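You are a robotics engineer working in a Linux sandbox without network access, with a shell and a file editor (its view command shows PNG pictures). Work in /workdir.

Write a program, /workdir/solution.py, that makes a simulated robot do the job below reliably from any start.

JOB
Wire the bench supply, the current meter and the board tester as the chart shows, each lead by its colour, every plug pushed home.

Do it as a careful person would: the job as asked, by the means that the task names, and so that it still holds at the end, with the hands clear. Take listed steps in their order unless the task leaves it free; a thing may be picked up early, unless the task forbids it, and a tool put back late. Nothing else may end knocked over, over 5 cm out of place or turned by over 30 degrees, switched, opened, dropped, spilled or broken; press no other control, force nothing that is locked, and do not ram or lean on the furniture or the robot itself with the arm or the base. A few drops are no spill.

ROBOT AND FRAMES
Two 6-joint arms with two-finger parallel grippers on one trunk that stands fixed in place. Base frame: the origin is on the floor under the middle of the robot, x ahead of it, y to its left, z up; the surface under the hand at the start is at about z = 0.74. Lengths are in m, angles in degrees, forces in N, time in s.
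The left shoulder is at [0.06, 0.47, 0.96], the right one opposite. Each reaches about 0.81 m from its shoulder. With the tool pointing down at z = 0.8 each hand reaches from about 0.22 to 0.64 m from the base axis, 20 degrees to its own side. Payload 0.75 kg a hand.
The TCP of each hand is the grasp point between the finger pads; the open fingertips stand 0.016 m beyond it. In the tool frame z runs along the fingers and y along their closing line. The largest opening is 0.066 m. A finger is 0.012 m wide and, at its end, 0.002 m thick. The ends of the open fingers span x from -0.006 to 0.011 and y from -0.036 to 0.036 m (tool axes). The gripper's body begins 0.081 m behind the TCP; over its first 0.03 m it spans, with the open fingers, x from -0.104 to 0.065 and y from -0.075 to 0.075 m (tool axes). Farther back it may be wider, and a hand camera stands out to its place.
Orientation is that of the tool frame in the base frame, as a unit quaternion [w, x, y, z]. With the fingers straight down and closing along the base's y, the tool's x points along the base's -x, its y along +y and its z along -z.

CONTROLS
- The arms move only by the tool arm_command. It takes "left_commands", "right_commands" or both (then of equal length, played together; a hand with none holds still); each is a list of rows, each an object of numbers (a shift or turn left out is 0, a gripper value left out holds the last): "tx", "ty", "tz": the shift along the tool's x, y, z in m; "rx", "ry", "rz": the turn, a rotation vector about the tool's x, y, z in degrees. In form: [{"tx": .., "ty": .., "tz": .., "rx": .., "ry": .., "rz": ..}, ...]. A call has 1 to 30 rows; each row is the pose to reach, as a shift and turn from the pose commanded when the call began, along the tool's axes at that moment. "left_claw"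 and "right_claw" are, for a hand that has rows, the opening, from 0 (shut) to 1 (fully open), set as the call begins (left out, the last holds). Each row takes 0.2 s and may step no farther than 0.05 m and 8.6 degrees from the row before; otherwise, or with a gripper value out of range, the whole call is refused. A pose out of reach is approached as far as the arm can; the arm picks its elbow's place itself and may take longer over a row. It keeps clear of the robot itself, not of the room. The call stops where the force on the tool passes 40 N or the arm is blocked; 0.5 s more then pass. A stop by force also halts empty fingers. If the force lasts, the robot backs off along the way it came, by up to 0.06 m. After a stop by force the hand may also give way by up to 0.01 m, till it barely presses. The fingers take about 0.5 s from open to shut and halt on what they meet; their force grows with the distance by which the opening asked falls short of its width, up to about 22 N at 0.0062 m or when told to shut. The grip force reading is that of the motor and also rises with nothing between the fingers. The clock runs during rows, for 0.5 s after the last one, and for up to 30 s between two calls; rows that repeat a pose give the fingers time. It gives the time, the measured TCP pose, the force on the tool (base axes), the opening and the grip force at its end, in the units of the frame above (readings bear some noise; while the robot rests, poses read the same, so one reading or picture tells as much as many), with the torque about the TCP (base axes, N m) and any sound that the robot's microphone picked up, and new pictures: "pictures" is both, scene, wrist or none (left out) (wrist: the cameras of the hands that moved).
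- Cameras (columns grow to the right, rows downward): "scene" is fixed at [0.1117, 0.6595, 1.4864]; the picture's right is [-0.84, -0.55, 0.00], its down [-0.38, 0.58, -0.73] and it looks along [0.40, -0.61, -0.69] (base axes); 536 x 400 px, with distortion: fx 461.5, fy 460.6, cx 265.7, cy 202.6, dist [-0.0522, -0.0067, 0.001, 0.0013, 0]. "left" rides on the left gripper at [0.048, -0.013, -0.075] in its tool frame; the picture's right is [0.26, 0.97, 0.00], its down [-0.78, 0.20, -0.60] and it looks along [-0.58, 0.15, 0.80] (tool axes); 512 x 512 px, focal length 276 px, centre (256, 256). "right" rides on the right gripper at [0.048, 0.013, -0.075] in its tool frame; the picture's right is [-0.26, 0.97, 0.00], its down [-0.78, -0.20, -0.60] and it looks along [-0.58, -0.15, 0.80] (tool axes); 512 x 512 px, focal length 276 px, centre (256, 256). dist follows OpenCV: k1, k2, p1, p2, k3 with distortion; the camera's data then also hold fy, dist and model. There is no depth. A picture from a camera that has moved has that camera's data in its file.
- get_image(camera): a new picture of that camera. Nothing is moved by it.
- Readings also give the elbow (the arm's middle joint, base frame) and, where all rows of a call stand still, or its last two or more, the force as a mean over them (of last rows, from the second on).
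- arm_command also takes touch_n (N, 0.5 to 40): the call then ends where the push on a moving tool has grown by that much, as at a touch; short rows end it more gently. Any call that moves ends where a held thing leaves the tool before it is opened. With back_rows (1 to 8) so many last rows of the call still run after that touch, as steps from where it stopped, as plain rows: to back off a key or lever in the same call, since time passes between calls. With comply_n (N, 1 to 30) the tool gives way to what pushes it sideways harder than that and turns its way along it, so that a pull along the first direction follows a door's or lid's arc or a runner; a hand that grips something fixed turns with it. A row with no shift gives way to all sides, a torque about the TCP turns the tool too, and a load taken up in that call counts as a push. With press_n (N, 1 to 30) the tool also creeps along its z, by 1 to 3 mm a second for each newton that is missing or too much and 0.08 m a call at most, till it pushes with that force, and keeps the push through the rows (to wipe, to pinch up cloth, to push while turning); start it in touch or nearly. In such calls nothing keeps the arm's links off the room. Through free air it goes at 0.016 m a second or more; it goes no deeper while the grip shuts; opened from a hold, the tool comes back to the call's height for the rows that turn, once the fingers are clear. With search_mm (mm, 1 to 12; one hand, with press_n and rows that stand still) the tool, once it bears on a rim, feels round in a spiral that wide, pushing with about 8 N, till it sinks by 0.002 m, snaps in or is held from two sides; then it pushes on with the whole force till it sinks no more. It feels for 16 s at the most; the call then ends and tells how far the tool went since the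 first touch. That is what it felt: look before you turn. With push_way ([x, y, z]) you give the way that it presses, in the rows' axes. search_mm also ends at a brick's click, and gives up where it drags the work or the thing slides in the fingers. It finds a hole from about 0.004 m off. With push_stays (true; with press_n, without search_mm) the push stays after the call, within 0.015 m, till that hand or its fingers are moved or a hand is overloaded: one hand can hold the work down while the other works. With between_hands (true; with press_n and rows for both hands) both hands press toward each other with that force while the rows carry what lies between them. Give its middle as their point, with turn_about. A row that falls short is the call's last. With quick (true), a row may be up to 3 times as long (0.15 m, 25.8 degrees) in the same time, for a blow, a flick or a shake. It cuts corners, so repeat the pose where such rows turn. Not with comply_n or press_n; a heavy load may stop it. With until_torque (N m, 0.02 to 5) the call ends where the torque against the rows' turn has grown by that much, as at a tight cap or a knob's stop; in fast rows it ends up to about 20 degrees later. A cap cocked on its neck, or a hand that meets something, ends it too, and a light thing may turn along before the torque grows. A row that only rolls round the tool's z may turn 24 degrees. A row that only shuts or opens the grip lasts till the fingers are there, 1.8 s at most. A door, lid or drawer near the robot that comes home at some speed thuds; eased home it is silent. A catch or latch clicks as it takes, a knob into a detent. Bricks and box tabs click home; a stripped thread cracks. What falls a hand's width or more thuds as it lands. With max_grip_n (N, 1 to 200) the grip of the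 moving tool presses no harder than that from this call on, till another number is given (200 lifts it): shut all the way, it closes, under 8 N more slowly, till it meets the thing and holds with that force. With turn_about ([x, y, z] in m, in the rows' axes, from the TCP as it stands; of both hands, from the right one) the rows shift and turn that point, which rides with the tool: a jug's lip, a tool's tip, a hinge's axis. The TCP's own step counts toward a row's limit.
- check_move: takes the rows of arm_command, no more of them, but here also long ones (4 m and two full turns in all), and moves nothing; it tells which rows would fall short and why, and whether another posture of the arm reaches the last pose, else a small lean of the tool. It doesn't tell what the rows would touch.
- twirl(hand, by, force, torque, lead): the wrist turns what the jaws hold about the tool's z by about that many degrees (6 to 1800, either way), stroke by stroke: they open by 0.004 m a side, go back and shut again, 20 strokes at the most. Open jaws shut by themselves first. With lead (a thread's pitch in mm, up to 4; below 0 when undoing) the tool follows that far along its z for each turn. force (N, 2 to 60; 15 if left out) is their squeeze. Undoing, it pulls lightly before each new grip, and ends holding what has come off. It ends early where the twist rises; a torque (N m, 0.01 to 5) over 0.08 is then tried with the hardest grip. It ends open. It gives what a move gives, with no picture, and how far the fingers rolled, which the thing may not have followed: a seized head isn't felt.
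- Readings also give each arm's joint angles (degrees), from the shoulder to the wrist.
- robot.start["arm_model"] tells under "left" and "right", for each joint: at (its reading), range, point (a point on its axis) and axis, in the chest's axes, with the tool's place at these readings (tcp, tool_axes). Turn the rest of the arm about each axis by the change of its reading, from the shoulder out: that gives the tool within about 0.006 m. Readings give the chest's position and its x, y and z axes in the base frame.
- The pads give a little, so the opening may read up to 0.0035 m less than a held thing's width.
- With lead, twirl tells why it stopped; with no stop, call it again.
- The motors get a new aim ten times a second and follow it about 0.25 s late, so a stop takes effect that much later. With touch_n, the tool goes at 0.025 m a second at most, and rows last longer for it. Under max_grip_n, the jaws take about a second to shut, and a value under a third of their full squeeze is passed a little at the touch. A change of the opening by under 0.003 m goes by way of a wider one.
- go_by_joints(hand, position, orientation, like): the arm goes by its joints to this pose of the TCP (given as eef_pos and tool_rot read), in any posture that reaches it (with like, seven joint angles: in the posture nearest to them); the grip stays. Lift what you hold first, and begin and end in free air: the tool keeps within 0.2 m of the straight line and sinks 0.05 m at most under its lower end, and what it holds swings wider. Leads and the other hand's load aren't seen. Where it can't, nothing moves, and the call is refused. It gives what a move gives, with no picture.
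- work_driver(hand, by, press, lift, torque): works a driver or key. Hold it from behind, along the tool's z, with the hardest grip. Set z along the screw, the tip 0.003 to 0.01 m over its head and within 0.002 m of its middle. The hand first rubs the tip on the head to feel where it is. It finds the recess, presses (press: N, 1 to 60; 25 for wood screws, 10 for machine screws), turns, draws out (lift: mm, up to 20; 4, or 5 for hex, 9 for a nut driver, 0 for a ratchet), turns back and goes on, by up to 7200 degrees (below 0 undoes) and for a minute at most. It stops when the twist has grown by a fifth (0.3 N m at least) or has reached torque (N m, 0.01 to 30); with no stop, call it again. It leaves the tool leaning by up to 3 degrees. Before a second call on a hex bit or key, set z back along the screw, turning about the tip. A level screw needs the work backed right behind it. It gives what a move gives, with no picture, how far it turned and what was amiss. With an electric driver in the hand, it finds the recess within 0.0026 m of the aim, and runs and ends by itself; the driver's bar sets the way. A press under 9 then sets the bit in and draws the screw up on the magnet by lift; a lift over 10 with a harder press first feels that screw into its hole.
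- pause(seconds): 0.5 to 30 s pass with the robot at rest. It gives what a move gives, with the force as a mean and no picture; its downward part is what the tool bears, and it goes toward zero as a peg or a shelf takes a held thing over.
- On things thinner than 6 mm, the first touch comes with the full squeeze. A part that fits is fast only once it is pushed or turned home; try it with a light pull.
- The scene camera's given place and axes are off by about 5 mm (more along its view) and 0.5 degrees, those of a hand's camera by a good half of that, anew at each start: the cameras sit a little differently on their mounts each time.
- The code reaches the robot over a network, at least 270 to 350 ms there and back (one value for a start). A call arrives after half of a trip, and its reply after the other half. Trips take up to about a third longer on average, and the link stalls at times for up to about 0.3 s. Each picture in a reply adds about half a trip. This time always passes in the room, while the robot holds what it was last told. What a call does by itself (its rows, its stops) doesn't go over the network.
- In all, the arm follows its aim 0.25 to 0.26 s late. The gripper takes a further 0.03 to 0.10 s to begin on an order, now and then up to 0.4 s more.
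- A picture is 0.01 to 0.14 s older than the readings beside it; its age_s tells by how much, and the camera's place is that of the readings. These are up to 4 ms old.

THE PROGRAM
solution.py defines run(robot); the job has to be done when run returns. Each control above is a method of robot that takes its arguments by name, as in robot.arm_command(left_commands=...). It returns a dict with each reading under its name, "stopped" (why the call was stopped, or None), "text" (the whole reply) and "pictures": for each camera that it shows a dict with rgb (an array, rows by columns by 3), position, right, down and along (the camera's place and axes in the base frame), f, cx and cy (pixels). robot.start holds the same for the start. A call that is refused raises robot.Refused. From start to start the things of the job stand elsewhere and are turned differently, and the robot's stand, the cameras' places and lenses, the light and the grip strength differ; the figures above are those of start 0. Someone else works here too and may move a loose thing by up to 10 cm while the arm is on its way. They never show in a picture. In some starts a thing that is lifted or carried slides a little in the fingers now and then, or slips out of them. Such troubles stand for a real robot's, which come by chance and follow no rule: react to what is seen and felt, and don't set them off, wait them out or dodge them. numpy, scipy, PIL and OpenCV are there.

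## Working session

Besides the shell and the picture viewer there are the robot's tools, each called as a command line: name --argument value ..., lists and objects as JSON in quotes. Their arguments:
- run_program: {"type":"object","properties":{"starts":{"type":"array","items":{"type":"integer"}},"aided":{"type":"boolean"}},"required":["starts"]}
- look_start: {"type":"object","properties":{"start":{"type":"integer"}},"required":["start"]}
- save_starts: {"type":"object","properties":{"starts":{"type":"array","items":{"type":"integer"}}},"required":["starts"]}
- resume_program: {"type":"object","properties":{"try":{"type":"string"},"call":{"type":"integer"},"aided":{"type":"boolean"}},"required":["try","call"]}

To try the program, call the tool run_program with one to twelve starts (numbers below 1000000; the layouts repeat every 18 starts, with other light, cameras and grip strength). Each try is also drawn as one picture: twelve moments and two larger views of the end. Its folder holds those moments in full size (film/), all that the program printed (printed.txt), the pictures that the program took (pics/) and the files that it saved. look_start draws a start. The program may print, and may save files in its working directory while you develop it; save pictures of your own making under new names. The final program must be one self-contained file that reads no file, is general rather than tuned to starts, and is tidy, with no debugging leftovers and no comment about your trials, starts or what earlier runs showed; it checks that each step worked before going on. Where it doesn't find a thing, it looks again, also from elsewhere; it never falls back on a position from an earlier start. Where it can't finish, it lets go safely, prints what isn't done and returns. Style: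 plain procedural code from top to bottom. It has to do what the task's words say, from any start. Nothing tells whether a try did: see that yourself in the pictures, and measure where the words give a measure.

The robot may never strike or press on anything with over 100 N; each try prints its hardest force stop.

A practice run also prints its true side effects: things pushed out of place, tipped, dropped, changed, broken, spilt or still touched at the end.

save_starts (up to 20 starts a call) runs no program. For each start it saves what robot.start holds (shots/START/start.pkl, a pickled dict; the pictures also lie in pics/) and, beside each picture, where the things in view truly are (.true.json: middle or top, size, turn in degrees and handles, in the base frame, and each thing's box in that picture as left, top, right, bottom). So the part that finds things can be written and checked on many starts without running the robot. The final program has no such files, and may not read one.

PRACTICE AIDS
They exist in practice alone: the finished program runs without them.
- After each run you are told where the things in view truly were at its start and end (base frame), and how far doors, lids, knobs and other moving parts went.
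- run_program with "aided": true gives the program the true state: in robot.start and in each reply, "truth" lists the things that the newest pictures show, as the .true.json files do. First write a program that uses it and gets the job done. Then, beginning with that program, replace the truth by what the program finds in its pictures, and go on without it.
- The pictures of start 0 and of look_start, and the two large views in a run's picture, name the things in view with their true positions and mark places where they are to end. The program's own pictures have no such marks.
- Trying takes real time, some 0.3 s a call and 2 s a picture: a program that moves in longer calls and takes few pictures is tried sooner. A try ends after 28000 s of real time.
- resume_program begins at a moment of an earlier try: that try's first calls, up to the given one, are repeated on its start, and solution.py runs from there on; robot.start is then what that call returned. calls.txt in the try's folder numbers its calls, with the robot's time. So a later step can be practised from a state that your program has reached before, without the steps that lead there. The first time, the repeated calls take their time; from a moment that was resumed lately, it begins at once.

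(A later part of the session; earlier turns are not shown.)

run_program --starts '[378,379,380,381,382,383,384,385,386]'

```text
start 378: the program ran to its end; ended at 1161 s after 488 calls; force stops 0; side effects: none; picture: runs/030_start378/film.png
truly, at the start (base frame, m): yellow patch lead middle [0.312, 0.059, 0.742]; yellow patch plug middle [0.327, 0.293, 0.746], turned -4.0 degrees; yellow patch plug middle [0.297, -0.174, 0.746], turned -4.0 degrees; blue patch lead middle [0.269, 0.053, 0.743]; blue patch plug middle [0.289, 0.221, 0.746], turned -7.0 degrees; blue patch plug middle [0.25, -0.115, 0.746], turned -7.0 degrees; white patch lead middle [0.344, -0.078, 0.742]; white patch plug middle [0.344, 0.091, 0.744], turned 0.0 degrees; white patch plug middle [0.344, -0.246, 0.744], turned 0.0 degrees; red patch lead middle [0.398, 0.149, 0.743]; red patch plug middle [0.435, 0.317, 0.746], turned -12.0 degrees; red patch plug middle [0.361, -0.019, 0.746], turned -12.0 degrees; black patch lead middle [0.438, -0.079, 0.743]; black patch plug middle [0.456, 0.092, 0.746], turned -6.0 degrees; black patch plug middle [0.42, -0.25, 0.746], turned -6.0 degrees; scrap tray middle [0.385, 0.45, 0.749], turned -90.0 degrees
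truly, at the end (base frame, m): yellow patch lead middle [0.394, 0.04, 0.767]; yellow patch plug middle [0.479, 0.21, 0.784], turned -90.0 degrees; blue patch lead middle [0.398, 0.203, 0.771]; blue patch plug middle [0.476, 0.3, 0.784], turned -90.0 degrees; blue patch plug middle [0.476, 0.108, 0.784], turned 90.0 degrees; white patch lead middle [0.399, -0.121, 0.768]; red patch lead middle [0.399, 0.158, 0.767]; red patch plug middle [0.479, 0.255, 0.784], turned -90.0 degrees; black patch lead middle [0.4, -0.077, 0.766]; reel spindle middle [0.275, -0.395, 0.776], turned -90.0 degrees; black spacer middle [0.299, -0.353, 0.757], turned -90.0 degrees; black spacer middle [0.253, -0.353, 0.757], turned -90.0 degrees; red toe clamp middle [0.345, -0.356, 0.757], turned -90.0 degrees; brass thumb nut middle [0.303, -0.439, 0.754], turned -90.0 degrees; brass thumb nut middle [0.253, -0.439, 0.754], turned -90.0 degrees; red toe clamp middle [0.345, -0.428, 0.757], turned -90.0 degrees
All five leads are plugged home.

start 379: the program ran to its end; ended at 1324 s after 535 calls; force stops 0; side effects: none; picture: runs/030_start379/film.png
truly, at the start (base frame, m): yellow patch lead middle [0.274, -0.129, 0.743]; yellow patch plug middle [0.286, 0.102, 0.747], turned 0.0 degrees; yellow patch plug middle [0.243, -0.359, 0.746], turned -7.0 degrees; blue patch lead middle [0.297, 0.079, 0.743]; blue patch plug middle [0.302, 0.247, 0.746], turned -1.0 degrees; blue patch plug middle [0.288, -0.089, 0.747], turned 2.0 degrees; white patch lead middle [0.339, -0.162, 0.743]; white patch plug middle [0.388, -0.004, 0.745], turned -30.0 degrees; white patch plug middle [0.336, -0.329, 0.744], turned 5.0 degrees; red patch lead middle [0.368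, -0.081, 0.743]; red patch plug middle [0.36, 0.091, 0.746], turned 4.0 degrees; red patch plug middle [0.373, -0.253, 0.746], turned 2.0 degrees; black patch lead middle [0.419, -0.195, 0.743]; black patch plug middle [0.433, -0.024, 0.746], turned -5.0 degrees; black patch plug middle [0.405, -0.367, 0.746], turned -5.0 degrees; scrap tray middle [0.385, 0.35, 0.749], turned -90.0 degrees
truly, at the end (base frame, m): yellow patch lead middle [0.399, -0.067, 0.766]; yellow patch plug middle [0.479, 0.11, 0.784], turned -90.0 degrees; yellow patch plug middle [0.479, -0.23, 0.784], turned 90.0 degrees; blue patch lead middle [0.397, 0.103, 0.764]; blue patch plug middle [0.475, 0.199, 0.784], turned -87.0 degrees; white patch lead middle [0.399, -0.221, 0.768]; white patch plug middle [0.475, -0.32, 0.784], turned 90.0 degrees; red patch lead middle [0.4, 0.059, 0.763]; red patch plug middle [0.479, 0.155, 0.784], turned -90.0 degrees; black patch lead middle [0.4, -0.176, 0.766]; black patch plug middle [0.479, -0.275, 0.784], turned 90.0 degrees; black spacer middle [0.253, -0.453, 0.757], turned -90.0 degrees; reel spindle middle [0.275, -0.495, 0.776], turned -90.0 degrees; black spacer middle [0.299, -0.453, 0.757], turned -90.0 degrees; red toe clamp middle [0.345, -0.456, 0.757], turned -90.0 degrees; scrap tray middle [0.385, 0.35, 0.749], turned -90.0 degrees
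All five leads are plugged home.

start 380: the program ran to its end; ended at 1261 s after 530 calls; force stops 2, the hardest at 40 N; side effects: none; picture: runs/030_start380/film.png
truly, at the start (base frame, m): yellow patch lead middle [0.288, 0.161, 0.742]; yellow patch plug middle [0.302, 0.395, 0.746], turned -3.0 degrees; yellow patch plug middle [0.274, -0.072, 0.746], turned -3.0 degrees; blue patch lead middle [0.324, 0.045, 0.743]; blue patch plug middle [0.313, 0.214, 0.746], turned 4.0 degrees; blue patch plug middle [0.334, -0.123, 0.746], turned 3.0 degrees; white patch lead middle [0.384, -0.099, 0.742]; white patch plug middle [0.36, 0.068, 0.744], turned 8.0 degrees; white patch plug middle [0.407, -0.266, 0.744], turned 8.0 degrees; red patch lead middle [0.408, 0.073, 0.743]; red patch plug middle [0.414, 0.246, 0.746], turned -2.0 degrees; red patch plug middle [0.402, -0.099, 0.746], turned -2.0 degrees; black patch lead middle [0.497, -0.022, 0.743]; black patch plug middle [0.512, 0.15, 0.746], turned -5.0 degrees; black patch plug middle [0.481, -0.193, 0.746], turned -5.0 degrees; scrap tray middle [0.435, 0.45, 0.749], turned -90.0 degrees
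truly, at the end (base frame, m): yellow patch lead middle [0.443, 0.042, 0.769]; yellow patch plug middle [0.529, 0.21, 0.784], turned -90.0 degrees; blue patch lead middle [0.448, 0.203, 0.769]; blue patch plug middle [0.526, 0.3, 0.784], turned -90.0 degrees; blue patch plug middle [0.526, 0.108, 0.784], turned 90.0 degrees; white patch lead middle [0.449, -0.121, 0.769]; white patch plug middle [0.526, -0.026, 0.784], turned -90.0 degrees; white patch plug middle [0.526, -0.22, 0.784], turned 90.0 degrees; red patch lead middle [0.448, 0.159, 0.767]; red patch plug middle [0.529, 0.255, 0.784], turned -90.0 degrees; red patch plug middle [0.529, 0.064, 0.784], turned 90.0 degrees; black patch lead middle [0.45, -0.076, 0.767]; black patch plug middle [0.529, 0.02, 0.784], turned -90.0 degrees; reel spindle middle [0.325, -0.395, 0.776], turned -90.0 degrees; black spacer middle [0.303, -0.353, 0.757], turned -90.0 degrees; brass thumb nut middle [0.303, -0.439, 0.754], turned -90.0 degrees
All five leads are plugged home.

start 381: the program ran to its end; ended at 1364 s after 563 calls; force stops 0; side effects: none; picture: runs/030_start381/film.png
truly, at the start (base frame, m): yellow patch lead middle [0.36, 0.053, 0.742]; yellow patch plug middle [0.296, 0.277, 0.746], turned 16.0 degrees; yellow patch plug middle [0.425, -0.172, 0.746], turned 15.0 degrees; blue patch lead middle [0.374, 0.184, 0.743]; blue patch plug middle [0.393, 0.352, 0.746], turned -7.0 degrees; blue patch plug middle [0.353, 0.017, 0.746], turned -7.0 degrees; white patch lead middle [0.373, -0.039, 0.744]; white patch plug middle [0.384, 0.129, 0.744], turned -4.0 degrees; white patch plug middle [0.369, -0.207, 0.744], turned -2.0 degrees; red patch lead middle [0.444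, 0.173, 0.743]; red patch plug middle [0.476, 0.343, 0.746], turned -11.0 degrees; red patch plug middle [0.412, 0.004, 0.746], turned -11.0 degrees; black patch lead middle [0.482, 0.009, 0.743]; black patch plug middle [0.493, 0.181, 0.746], turned -4.0 degrees; black patch plug middle [0.471, -0.163, 0.746], turned -4.0 degrees; scrap tray middle [0.435, 0.45, 0.749], turned -90.0 degrees
truly, at the end (base frame, m): yellow patch lead middle [0.449, 0.039, 0.758]; yellow patch plug middle [0.529, 0.21, 0.784], turned -90.0 degrees; yellow patch plug middle [0.529, -0.13, 0.784], turned 90.0 degrees; blue patch lead middle [0.456, 0.214, 0.767]; blue patch plug middle [0.526, 0.3, 0.784], turned 91.0 degrees; blue patch plug middle [0.526, 0.108, 0.784], turned -89.0 degrees; white patch lead middle [0.45, -0.119, 0.766]; white patch plug middle [0.525, -0.026, 0.784], turned -90.0 degrees; white patch plug middle [0.525, -0.22, 0.783], turned 90.0 degrees; red patch lead middle [0.451, 0.16, 0.762]; red patch plug middle [0.529, 0.255, 0.784], turned -90.0 degrees; red patch plug middle [0.529, 0.064, 0.784], turned 90.0 degrees; black patch lead middle [0.456, -0.07, 0.766]; black patch plug middle [0.529, 0.02, 0.784], turned -90.0 degrees; black patch plug middle [0.529, -0.175, 0.784], turned 90.0 degrees; reel spindle middle [0.325, -0.395, 0.776], turned -90.0 degrees
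All five leads are plugged home.

start 382: the program ran to its end; ended at 1206 s after 478 calls; force stops 0; side effects: none; picture: runs/030_start382/film.png
truly, at the start (base frame, m): yellow patch lead middle [0.309, 0.184, 0.742]; yellow patch plug middle [0.31, 0.418, 0.746], turned 0.0 degrees; yellow patch plug middle [0.308, -0.05, 0.746], turned 0.0 degrees; blue patch lead middle [0.334, 0.177, 0.743]; blue patch plug middle [0.324, 0.346, 0.746], turned 3.0 degrees; blue patch plug middle [0.343, 0.009, 0.746], turned 3.0 degrees; white patch lead middle [0.386, -0.056, 0.742]; white patch plug middle [0.379, 0.113, 0.744], turned 2.0 degrees; white patch plug middle [0.392, -0.224, 0.744], turned 2.0 degrees; red patch lead middle [0.463, 0.229, 0.743]; red patch plug middle [0.504, 0.397, 0.746], turned -14.0 degrees; red patch plug middle [0.421, 0.062, 0.746], turned -14.0 degrees; black patch lead middle [0.455, 0.027, 0.743]; black patch plug middle [0.495, 0.195, 0.746], turned -13.0 degrees; black patch plug middle [0.415, -0.14, 0.746], turned -13.0 degrees; black spacer middle [0.349, -0.303, 0.757], turned -90.0 degrees
truly, at the end (base frame, m): yellow patch lead middle [0.444, 0.091, 0.769]; yellow patch plug middle [0.529, 0.26, 0.784], turned -90.0 degrees; blue patch lead middle [0.45, 0.249, 0.767]; blue patch plug middle [0.526, 0.35, 0.784], turned -90.0 degrees; white patch lead middle [0.449, -0.071, 0.769]; white patch plug middle [0.525, -0.17, 0.784], turned 90.0 degrees; red patch lead middle [0.449, 0.21, 0.764]; red patch plug middle [0.529, 0.305, 0.784], turned -90.0 degrees; red patch plug middle [0.529, 0.114, 0.784], turned 90.0 degrees; black patch lead middle [0.45, -0.026, 0.767]; black patch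 plug middle [0.529, -0.125, 0.784], turned 90.0 degrees; reel spindle middle [0.325, -0.345, 0.776], turned -90.0 degrees; brass thumb nut middle [0.303, -0.389, 0.754], turned -90.0 degrees; brass thumb nut middle [0.353, -0.389, 0.754], turned -90.0 degrees; black spacer middle [0.303, -0.303, 0.757], turned -90.0 degrees; black spacer middle [0.349, -0.303, 0.757], turned -90.0 degrees
All five leads are plugged home.

start 383: the program ran to its end; ended at 1199 s after 493 calls; force stops 0; side effects: none; picture: runs/030_start383/film.png
truly, at the start (base frame, m): yellow patch lead middle [0.254, -0.076, 0.742]; yellow patch plug middle [0.225, 0.156, 0.746], turned 7.0 degrees; yellow patch plug middle [0.284, -0.308, 0.746], turned 7.0 degrees; blue patch lead middle [0.308, 0.057, 0.743]; blue patch plug middle [0.336, 0.224, 0.746], turned -10.0 degrees; blue patch plug middle [0.281, -0.11, 0.746], turned -7.0 degrees; white patch lead middle [0.355, -0.13, 0.742]; white patch plug middle [0.338, 0.038, 0.744], turned 6.0 degrees; white patch plug middle [0.375, -0.298, 0.744], turned 6.0 degrees; red patch lead middle [0.388, 0.045, 0.745]; red patch plug middle [0.428, 0.211, 0.746], turned -11.0 degrees; red patch plug middle [0.371, -0.127, 0.746], turned -5.0 degrees; black patch lead middle [0.422, -0.035, 0.743]; black patch plug middle [0.412, 0.137, 0.746], turned 3.0 degrees; black patch plug middle [0.433, -0.206, 0.746], turned 3.0 degrees; black spacer middle [0.299, -0.403, 0.757], turned -90.0 degrees
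truly, at the end (base frame, m): yellow patch lead middle [0.394, -0.009, 0.768]; yellow patch plug middle [0.479, 0.16, 0.784], turned -90.0 degrees; yellow patch plug middle [0.479, -0.18, 0.784], turned 90.0 degrees; blue patch lead middle [0.398, 0.153, 0.768]; blue patch plug middle [0.476, 0.25, 0.784], turned -90.0 degrees; white patch lead middle [0.399, -0.172, 0.769]; white patch plug middle [0.476, -0.27, 0.784], turned 90.0 degrees; red patch lead middle [0.399, 0.111, 0.768]; red patch plug middle [0.479, 0.205, 0.784], turned -89.0 degrees; black patch lead middle [0.399, -0.125, 0.767]; black patch plug middle [0.479, -0.03, 0.784], turned -90.0 degrees; black patch plug middle [0.479, -0.225, 0.784], turned 89.0 degrees; reel spindle middle [0.275, -0.445, 0.776], turned -90.0 degrees; black spacer middle [0.299, -0.403, 0.757], turned -90.0 degrees; black spacer middle [0.253, -0.403, 0.757], turned -90.0 degrees; red toe clamp middle [0.345, -0.406, 0.757], turned -90.0 degrees
All five leads are plugged home.

start 384: the program ran to its end; ended at 1096 s after 454 calls; force stops 0; side effects: none; picture: runs/030_start384/film.png
truly, at the start (base frame, m): yellow patch lead middle [0.259, 0.045, 0.742]; yellow patch plug middle [0.294, 0.276, 0.746], turned -9.0 degrees; yellow patch plug middle [0.224, -0.187, 0.746], turned -9.0 degrees; blue patch lead middle [0.358, -0.012, 0.743]; blue patch plug middle [0.339, 0.156, 0.746], turned 7.0 degrees; blue patch plug middle [0.378, -0.18, 0.746], turned 7.0 degrees; white patch lead middle [0.314, -0.161, 0.742]; white patch plug middle [0.318, 0.007, 0.744], turned -1.0 degrees; white patch plug middle [0.311, -0.33, 0.744], turned -1.0 degrees; red patch lead middle [0.483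, 0.2, 0.743]; red patch plug middle [0.457, 0.027, 0.746], turned -13.0 degrees; black patch lead middle [0.418, -0.013, 0.743]; black patch plug middle [0.421, 0.159, 0.746], turned -1.0 degrees; black patch plug middle [0.415, -0.185, 0.746], turned -1.0 degrees; scrap tray middle [0.385, 0.4, 0.749], turned -90.0 degrees; black spacer middle [0.299, -0.403, 0.757], turned -90.0 degrees
truly, at the end (base frame, m): yellow patch lead middle [0.394, -0.009, 0.767]; yellow patch plug middle [0.479, 0.16, 0.784], turned -90.0 degrees; yellow patch plug middle [0.479, -0.18, 0.784], turned 90.0 degrees; blue patch lead middle [0.399, 0.152, 0.768]; blue patch plug middle [0.476, 0.25, 0.785], turned -88.0 degrees; white patch lead middle [0.399, -0.172, 0.768]; white patch plug middle [0.475, -0.076, 0.784], turned -90.0 degrees; white patch plug middle [0.475, -0.27, 0.784], turned 90.0 degrees; red patch lead middle [0.4, 0.115, 0.764]; red patch plug middle [0.479, 0.205, 0.784], turned -90.0 degrees; black patch lead middle [0.399, -0.125, 0.766]; black patch plug middle [0.479, -0.03, 0.784], turned -90.0 degrees; black patch plug middle [0.479, -0.225, 0.784], turned 90.0 degrees; reel spindle middle [0.275, -0.445, 0.776], turned -90.0 degrees; black spacer middle [0.299, -0.403, 0.757], turned -90.0 degrees; black spacer middle [0.253, -0.403, 0.757], turned -90.0 degrees
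All five leads are plugged home.

start 385: the program ran to its end; ended at 1312 s after 527 calls; force stops 0; side effects: none; picture: runs/030_start385/film.png
truly, at the start (base frame, m): yellow patch lead middle [0.269, -0.065, 0.742]; yellow patch plug middle [0.257, 0.169, 0.746], turned 3.0 degrees; yellow patch plug middle [0.281, -0.298, 0.746], turned 3.0 degrees; blue patch lead middle [0.292, 0.04, 0.743]; blue patch plug middle [0.316, 0.206, 0.746], turned -8.0 degrees; blue patch plug middle [0.267, -0.127, 0.746], turned -9.0 degrees; white patch lead middle [0.365, -0.051, 0.742]; white patch plug middle [0.404, 0.113, 0.744], turned -14.0 degrees; white patch plug middle [0.325, -0.215, 0.744], turned -14.0 degrees; red patch lead middle [0.41, 0.128, 0.743]; red patch plug middle [0.394, 0.299, 0.746], turned 0.0 degrees; red patch plug middle [0.396, -0.045, 0.746], turned 0.0 degrees; black patch lead middle [0.428, -0.166, 0.743]; black patch plug middle [0.457, 0.004, 0.746], turned -10.0 degrees; black patch plug middle [0.398, -0.336, 0.746], turned -10.0 degrees; red toe clamp middle [0.345, -0.406, 0.757], turned -90.0 degrees
truly, at the end (base frame, m): yellow patch lead middle [0.394, -0.009, 0.769]; yellow patch plug middle [0.479, 0.16, 0.784], turned -90.0 degrees; yellow patch plug middle [0.479, -0.18, 0.784], turned 90.0 degrees; blue patch lead middle [0.398, 0.152, 0.77]; blue patch plug middle [0.476, 0.25, 0.784], turned -89.0 degrees; white patch lead middle [0.399, -0.171, 0.768]; white patch plug middle [0.475, -0.076, 0.784], turned -90.0 degrees; white patch plug middle [0.475, -0.27, 0.784], turned 90.0 degrees; red patch lead middle [0.397, 0.104, 0.766]; red patch plug middle [0.479, 0.205, 0.784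], turned -90.0 degrees; red patch plug middle [0.479, 0.014, 0.784], turned 90.0 degrees; black patch lead middle [0.4, -0.127, 0.767]; black patch plug middle [0.479, -0.03, 0.784], turned -90.0 degrees; black patch plug middle [0.479, -0.225, 0.784], turned 90.0 degrees; reel spindle middle [0.275, -0.445, 0.776], turned -90.0 degrees; black spacer middle [0.253, -0.403, 0.757], turned -90.0 degrees
All five leads are plugged home.

start 386: the program ran to its end; ended at 1198 s after 499 calls; force stops 0; side effects: none; picture: runs/030_start386/film.png
truly, at the start (base frame, m): yellow patch lead middle [0.288, -0.045, 0.743]; yellow patch plug middle [0.304, 0.186, 0.746], turned -4.0 degrees; yellow patch plug middle [0.266, -0.275, 0.746], turned -7.0 degrees; blue patch lead middle [0.268, 0.044, 0.743]; blue patch plug middle [0.273, 0.21, 0.746], turned -3.0 degrees; blue patch plug middle [0.266, -0.124, 0.746], turned 0.0 degrees; white patch lead middle [0.348, -0.017, 0.742]; white patch plug middle [0.354, 0.152, 0.744], turned -2.0 degrees; white patch plug middle [0.343, -0.185, 0.744], turned -2.0 degrees; red patch lead middle [0.374, 0.078, 0.743]; red patch plug middle [0.351, 0.249, 0.746], turned 7.0 degrees; red patch plug middle [0.392, -0.093, 0.746], turned 7.0 degrees; black patch lead middle [0.449, -0.068, 0.743]; black patch plug middle [0.441, 0.104, 0.746], turned 3.0 degrees; black patch plug middle [0.457, -0.241, 0.746], turned 3.0 degrees; black spacer middle [0.299, -0.403, 0.757], turned -90.0 degrees
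truly, at the end (base frame, m): yellow patch lead middle [0.394, -0.01, 0.767]; yellow patch plug middle [0.479, 0.16, 0.784], turned -90.0 degrees; yellow patch plug middle [0.479, -0.18, 0.784], turned 90.0 degrees; blue patch lead middle [0.398, 0.153, 0.772]; blue patch plug middle [0.476, 0.25, 0.785], turned -90.0 degrees; blue patch plug middle [0.476, 0.058, 0.784], turned 91.0 degrees; white patch lead middle [0.399, -0.171, 0.768]; white patch plug middle [0.476, -0.27, 0.784], turned 90.0 degrees; red patch lead middle [0.398, 0.109, 0.767]; red patch plug middle [0.479, 0.205, 0.784], turned -90.0 degrees; black patch lead middle [0.399, -0.126, 0.766]; reel spindle middle [0.275, -0.445, 0.776], turned -90.0 degrees; black spacer middle [0.299, -0.403, 0.757], turned -90.0 degrees; black spacer middle [0.253, -0.403, 0.757], turned -90.0 degrees; red toe clamp middle [0.345, -0.406, 0.757], turned -90.0 degrees; brass thumb nut middle [0.303, -0.489, 0.754], turned -90.0 degrees
All five leads are plugged home.
```

```bash
cd /workdir && ls runs/030_start378 && ls runs/030_start378/pics | tail -30 && tail -40 runs/030_start378/calls.txt | cut -c1-200; ls runs/030_start378/film
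```

```text
calls.txt
film
film.png
pics
printed.txt
solution.py
497_left.json
497_left.png
498_left.json
498_left.png
503_left.json
503_left.png
508_left.json
508_left.png
509_left.json
509_left.png
528_right.json
528_right.png
529_right.json
529_right.png
530_right.json
530_right.png
531_right.json
531_right.png
534_left.json
534_left.png
535_left.json
535_left.png
536_left.json
536_left.png
537_left.json
537_left.png
538_left.json
538_left.png
539_left.json
539_left.png
449 1082.2 s arm_command
450 1083.4 s arm_command
451 1084.6 s arm_command
452 1085.6 s arm_command
453 1088.0 s arm_command
454 1089.8 s arm_command
455 1091.8 s arm_command
456 1096.1 s arm_command
457 1097.9 s arm_command
458 1100.7 s arm_command
459 1103.0 s arm_command
460 1104.2 s arm_command
461 1105.5 s arm_command
462 1106.7 s arm_command
463 1107.9 s arm_command
464 1109.1 s arm_command
465 1110.3 s arm_command
466 1111.5 s arm_command
467 1112.7 s arm_command
468 1114.0 s arm_command
469 1115.2 s arm_command
470 1116.4 s arm_command
471 1117.6 s arm_command
472 1118.8 s arm_command
473 1120.6 s arm_command
474 1122.4 s arm_command
475 1124.3 s arm_command
476 1128.0 s arm_command
477 1131.4 s arm_command
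478 1133.3 s arm_command
479 1135.2 s arm_command
480 1137.9 s arm_command
481 1142.7 s arm_command
482 1147.1 s arm_command
483 1149.4 s arm_command
484 1151.5 s arm_command
485 1153.8 s arm_command
486 1155.6 s arm_command
487 1157.5 s arm_command
488 1161.2 s arm_command
00_0s.png
01_55s.png
02_91s.png
03_146s.png
04_215s.png
05_271s.png
06_384s.png
07_479s.png
08_669s.png
09_921s.png
10_1024s.png
11_1161s.png
```

View /workdir/runs/030_start378/film.png

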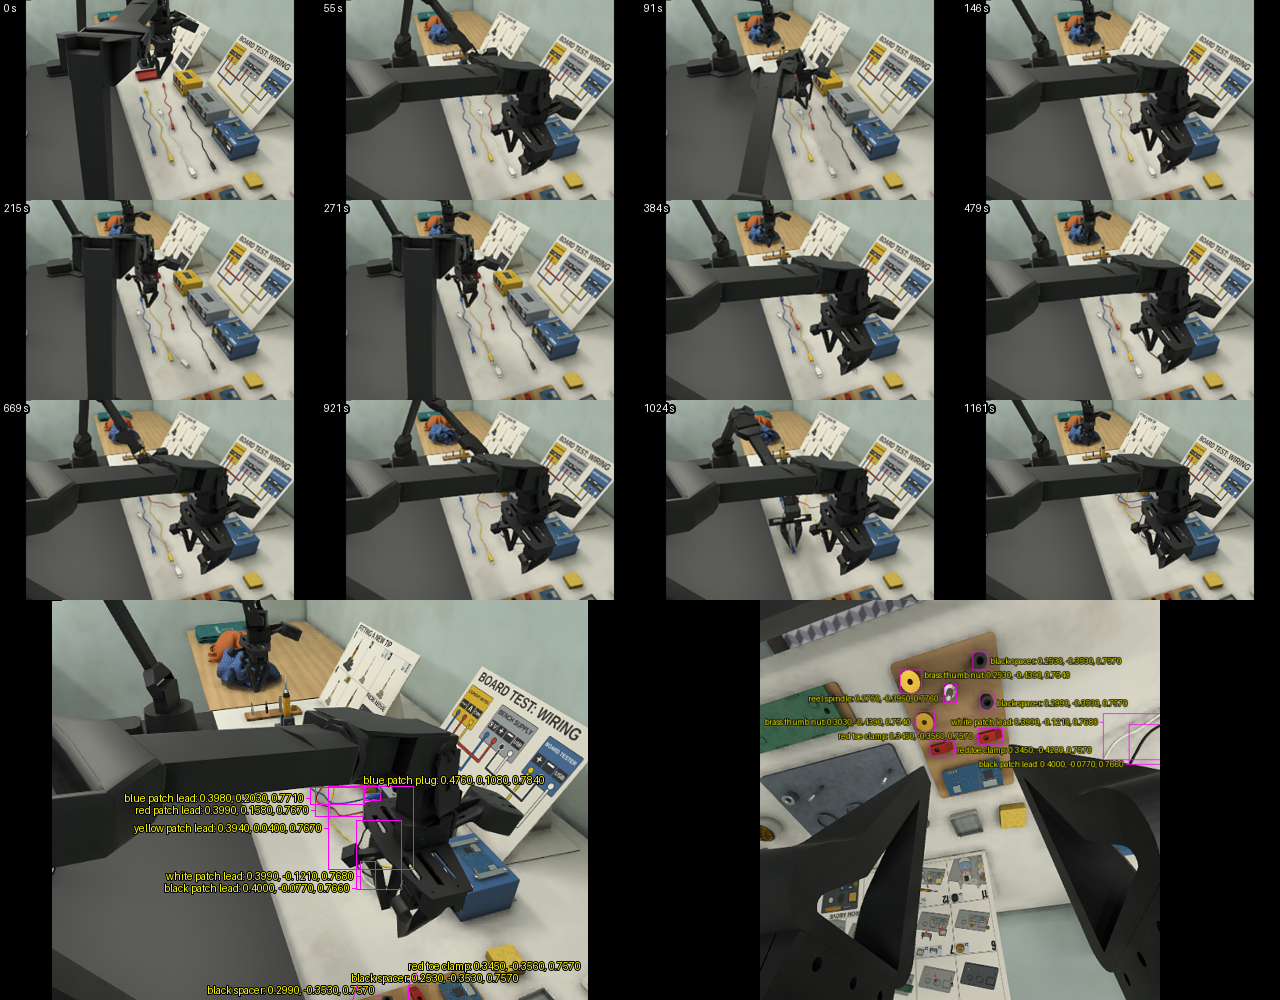

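```bash
cd /workdir && cat > dev/last.py <<'EOF'
"""last.py RUNPREFIX starts...: a sheet with the last ten hand pictures of each try"""
import sys,glob,cv2,numpy as np
rows=[]
for s in sys.argv[2:]:
    fs=sorted(glob.glob(f'/workdir/runs/{sys.argv[1]}_start{s}/pics/*.png'),key=lambda f:int(f.split('/')[-1].split('_')[0]))[-10:]
    tiles=[]
    for f in fs:
        im=cv2.imread(f)[120:330,150:360].copy()
        im=cv2.resize(im,(320,320),interpolation=cv2.INTER_CUBIC)
        cv2.putText(im,s+' '+f.split('/')[-1][:-4],(2,14),0,0.5,(255,0,255),1)
        tiles.append(im)
    rows+= [np.hstack(tiles[:5]),np.hstack(tiles[5:])]
cv2.imwrite('/workdir/v/a.png',np.vstack(rows))
EOF
python3 dev/last.py 030 378 379
```

```text
(no output)
```

View /workdir/v/a.png

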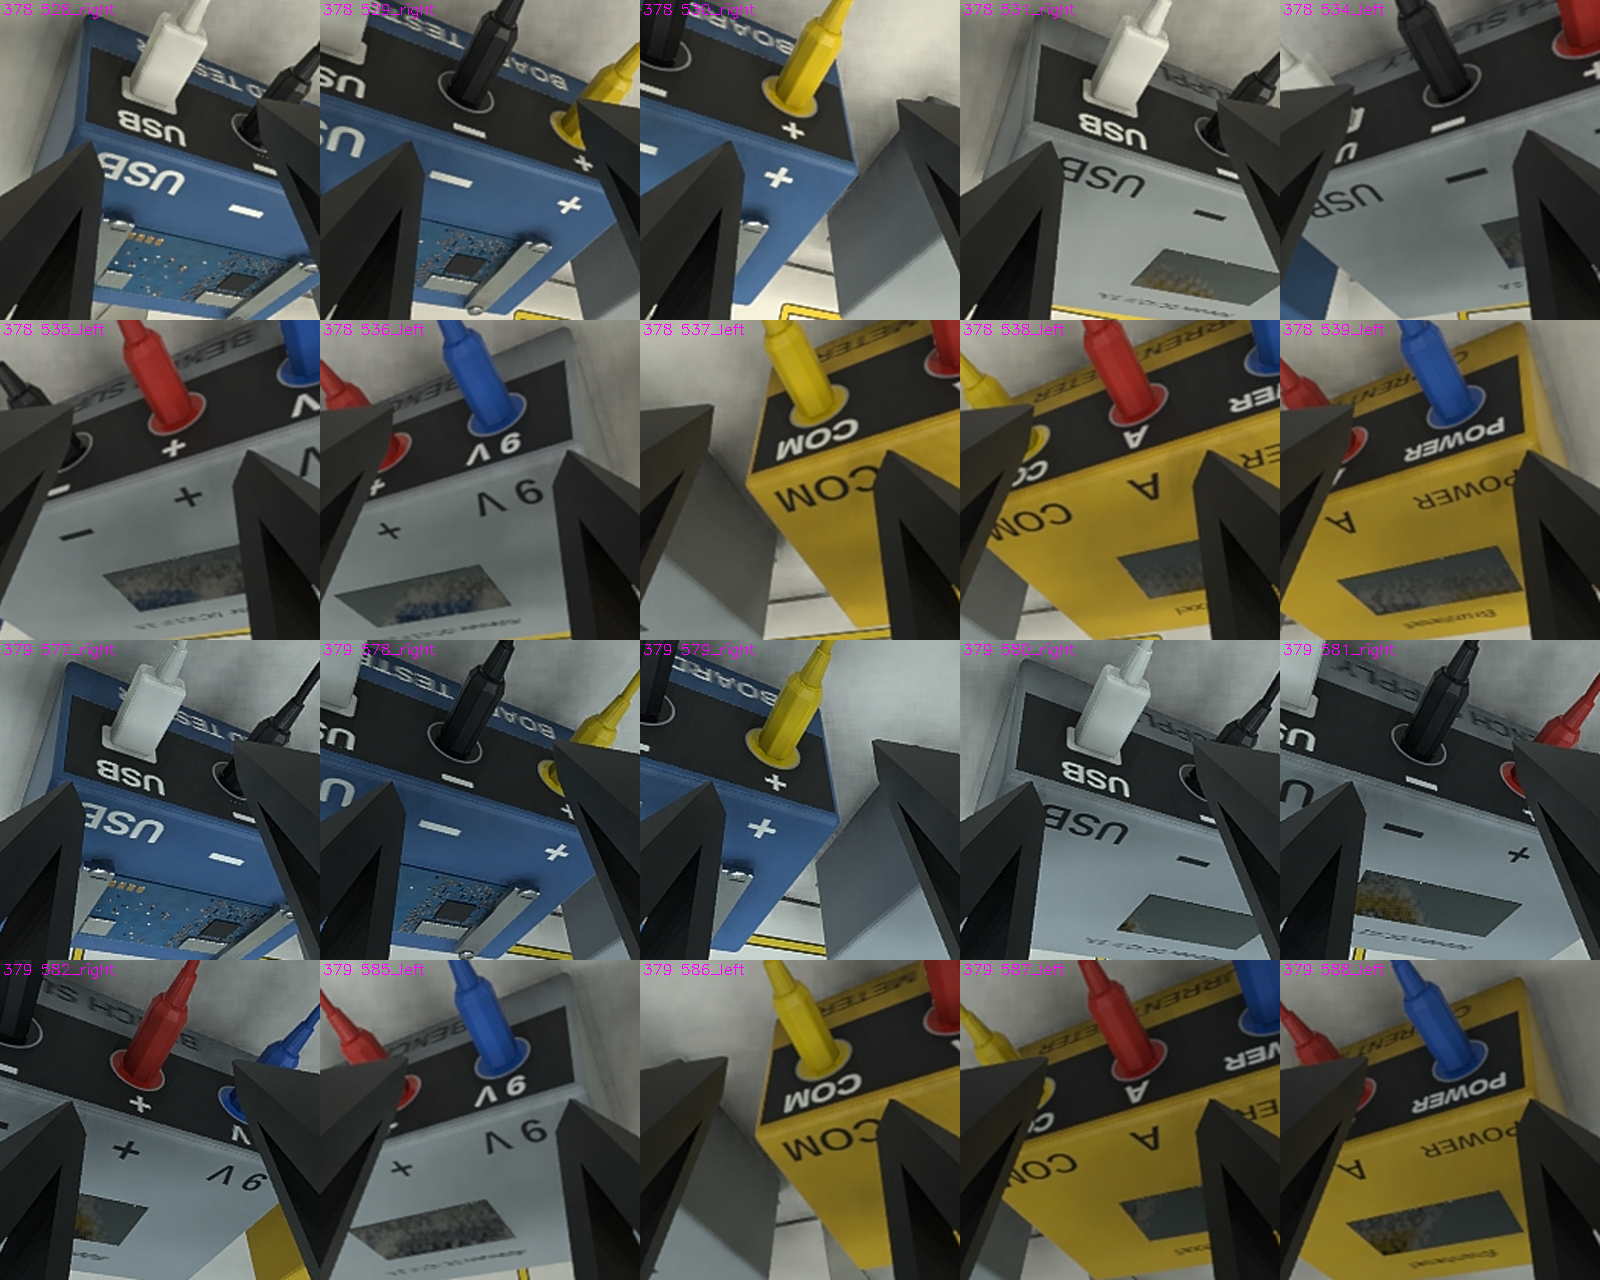

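```bash
cd /workdir && cat > dev/last.py <<'EOF'
"""last.py RUNPREFIX starts...: a sheet with the last ten hand pictures of each try"""
import sys,glob,cv2,numpy as np
rows=[]
for s in sys.argv[2:]:
    fs=sorted(glob.glob(f'/workdir/runs/{sys.argv[1]}_start{s}/pics/*.png'),key=lambda f:int(f.split('/')[-1].split('_')[0]))[-10:]
    tiles=[]
    for f in fs:
        im=cv2.imread(f)[122:222,205:305].copy()
        im=cv2.resize(im,(170,170),interpolation=cv2.INTER_CUBIC)
        cv2.putText(im,s+' '+f.split('/')[-1][:-4],(2,12),0,0.4,(255,0,255),1)
        tiles.append(im)
    rows.append(np.hstack(tiles))
cv2.imwrite('/workdir/v/a.png',np.vstack(rows))
EOF
python3 dev/last.py 030 380 381 382 383 384 385 386
```

```text
(no output)
```

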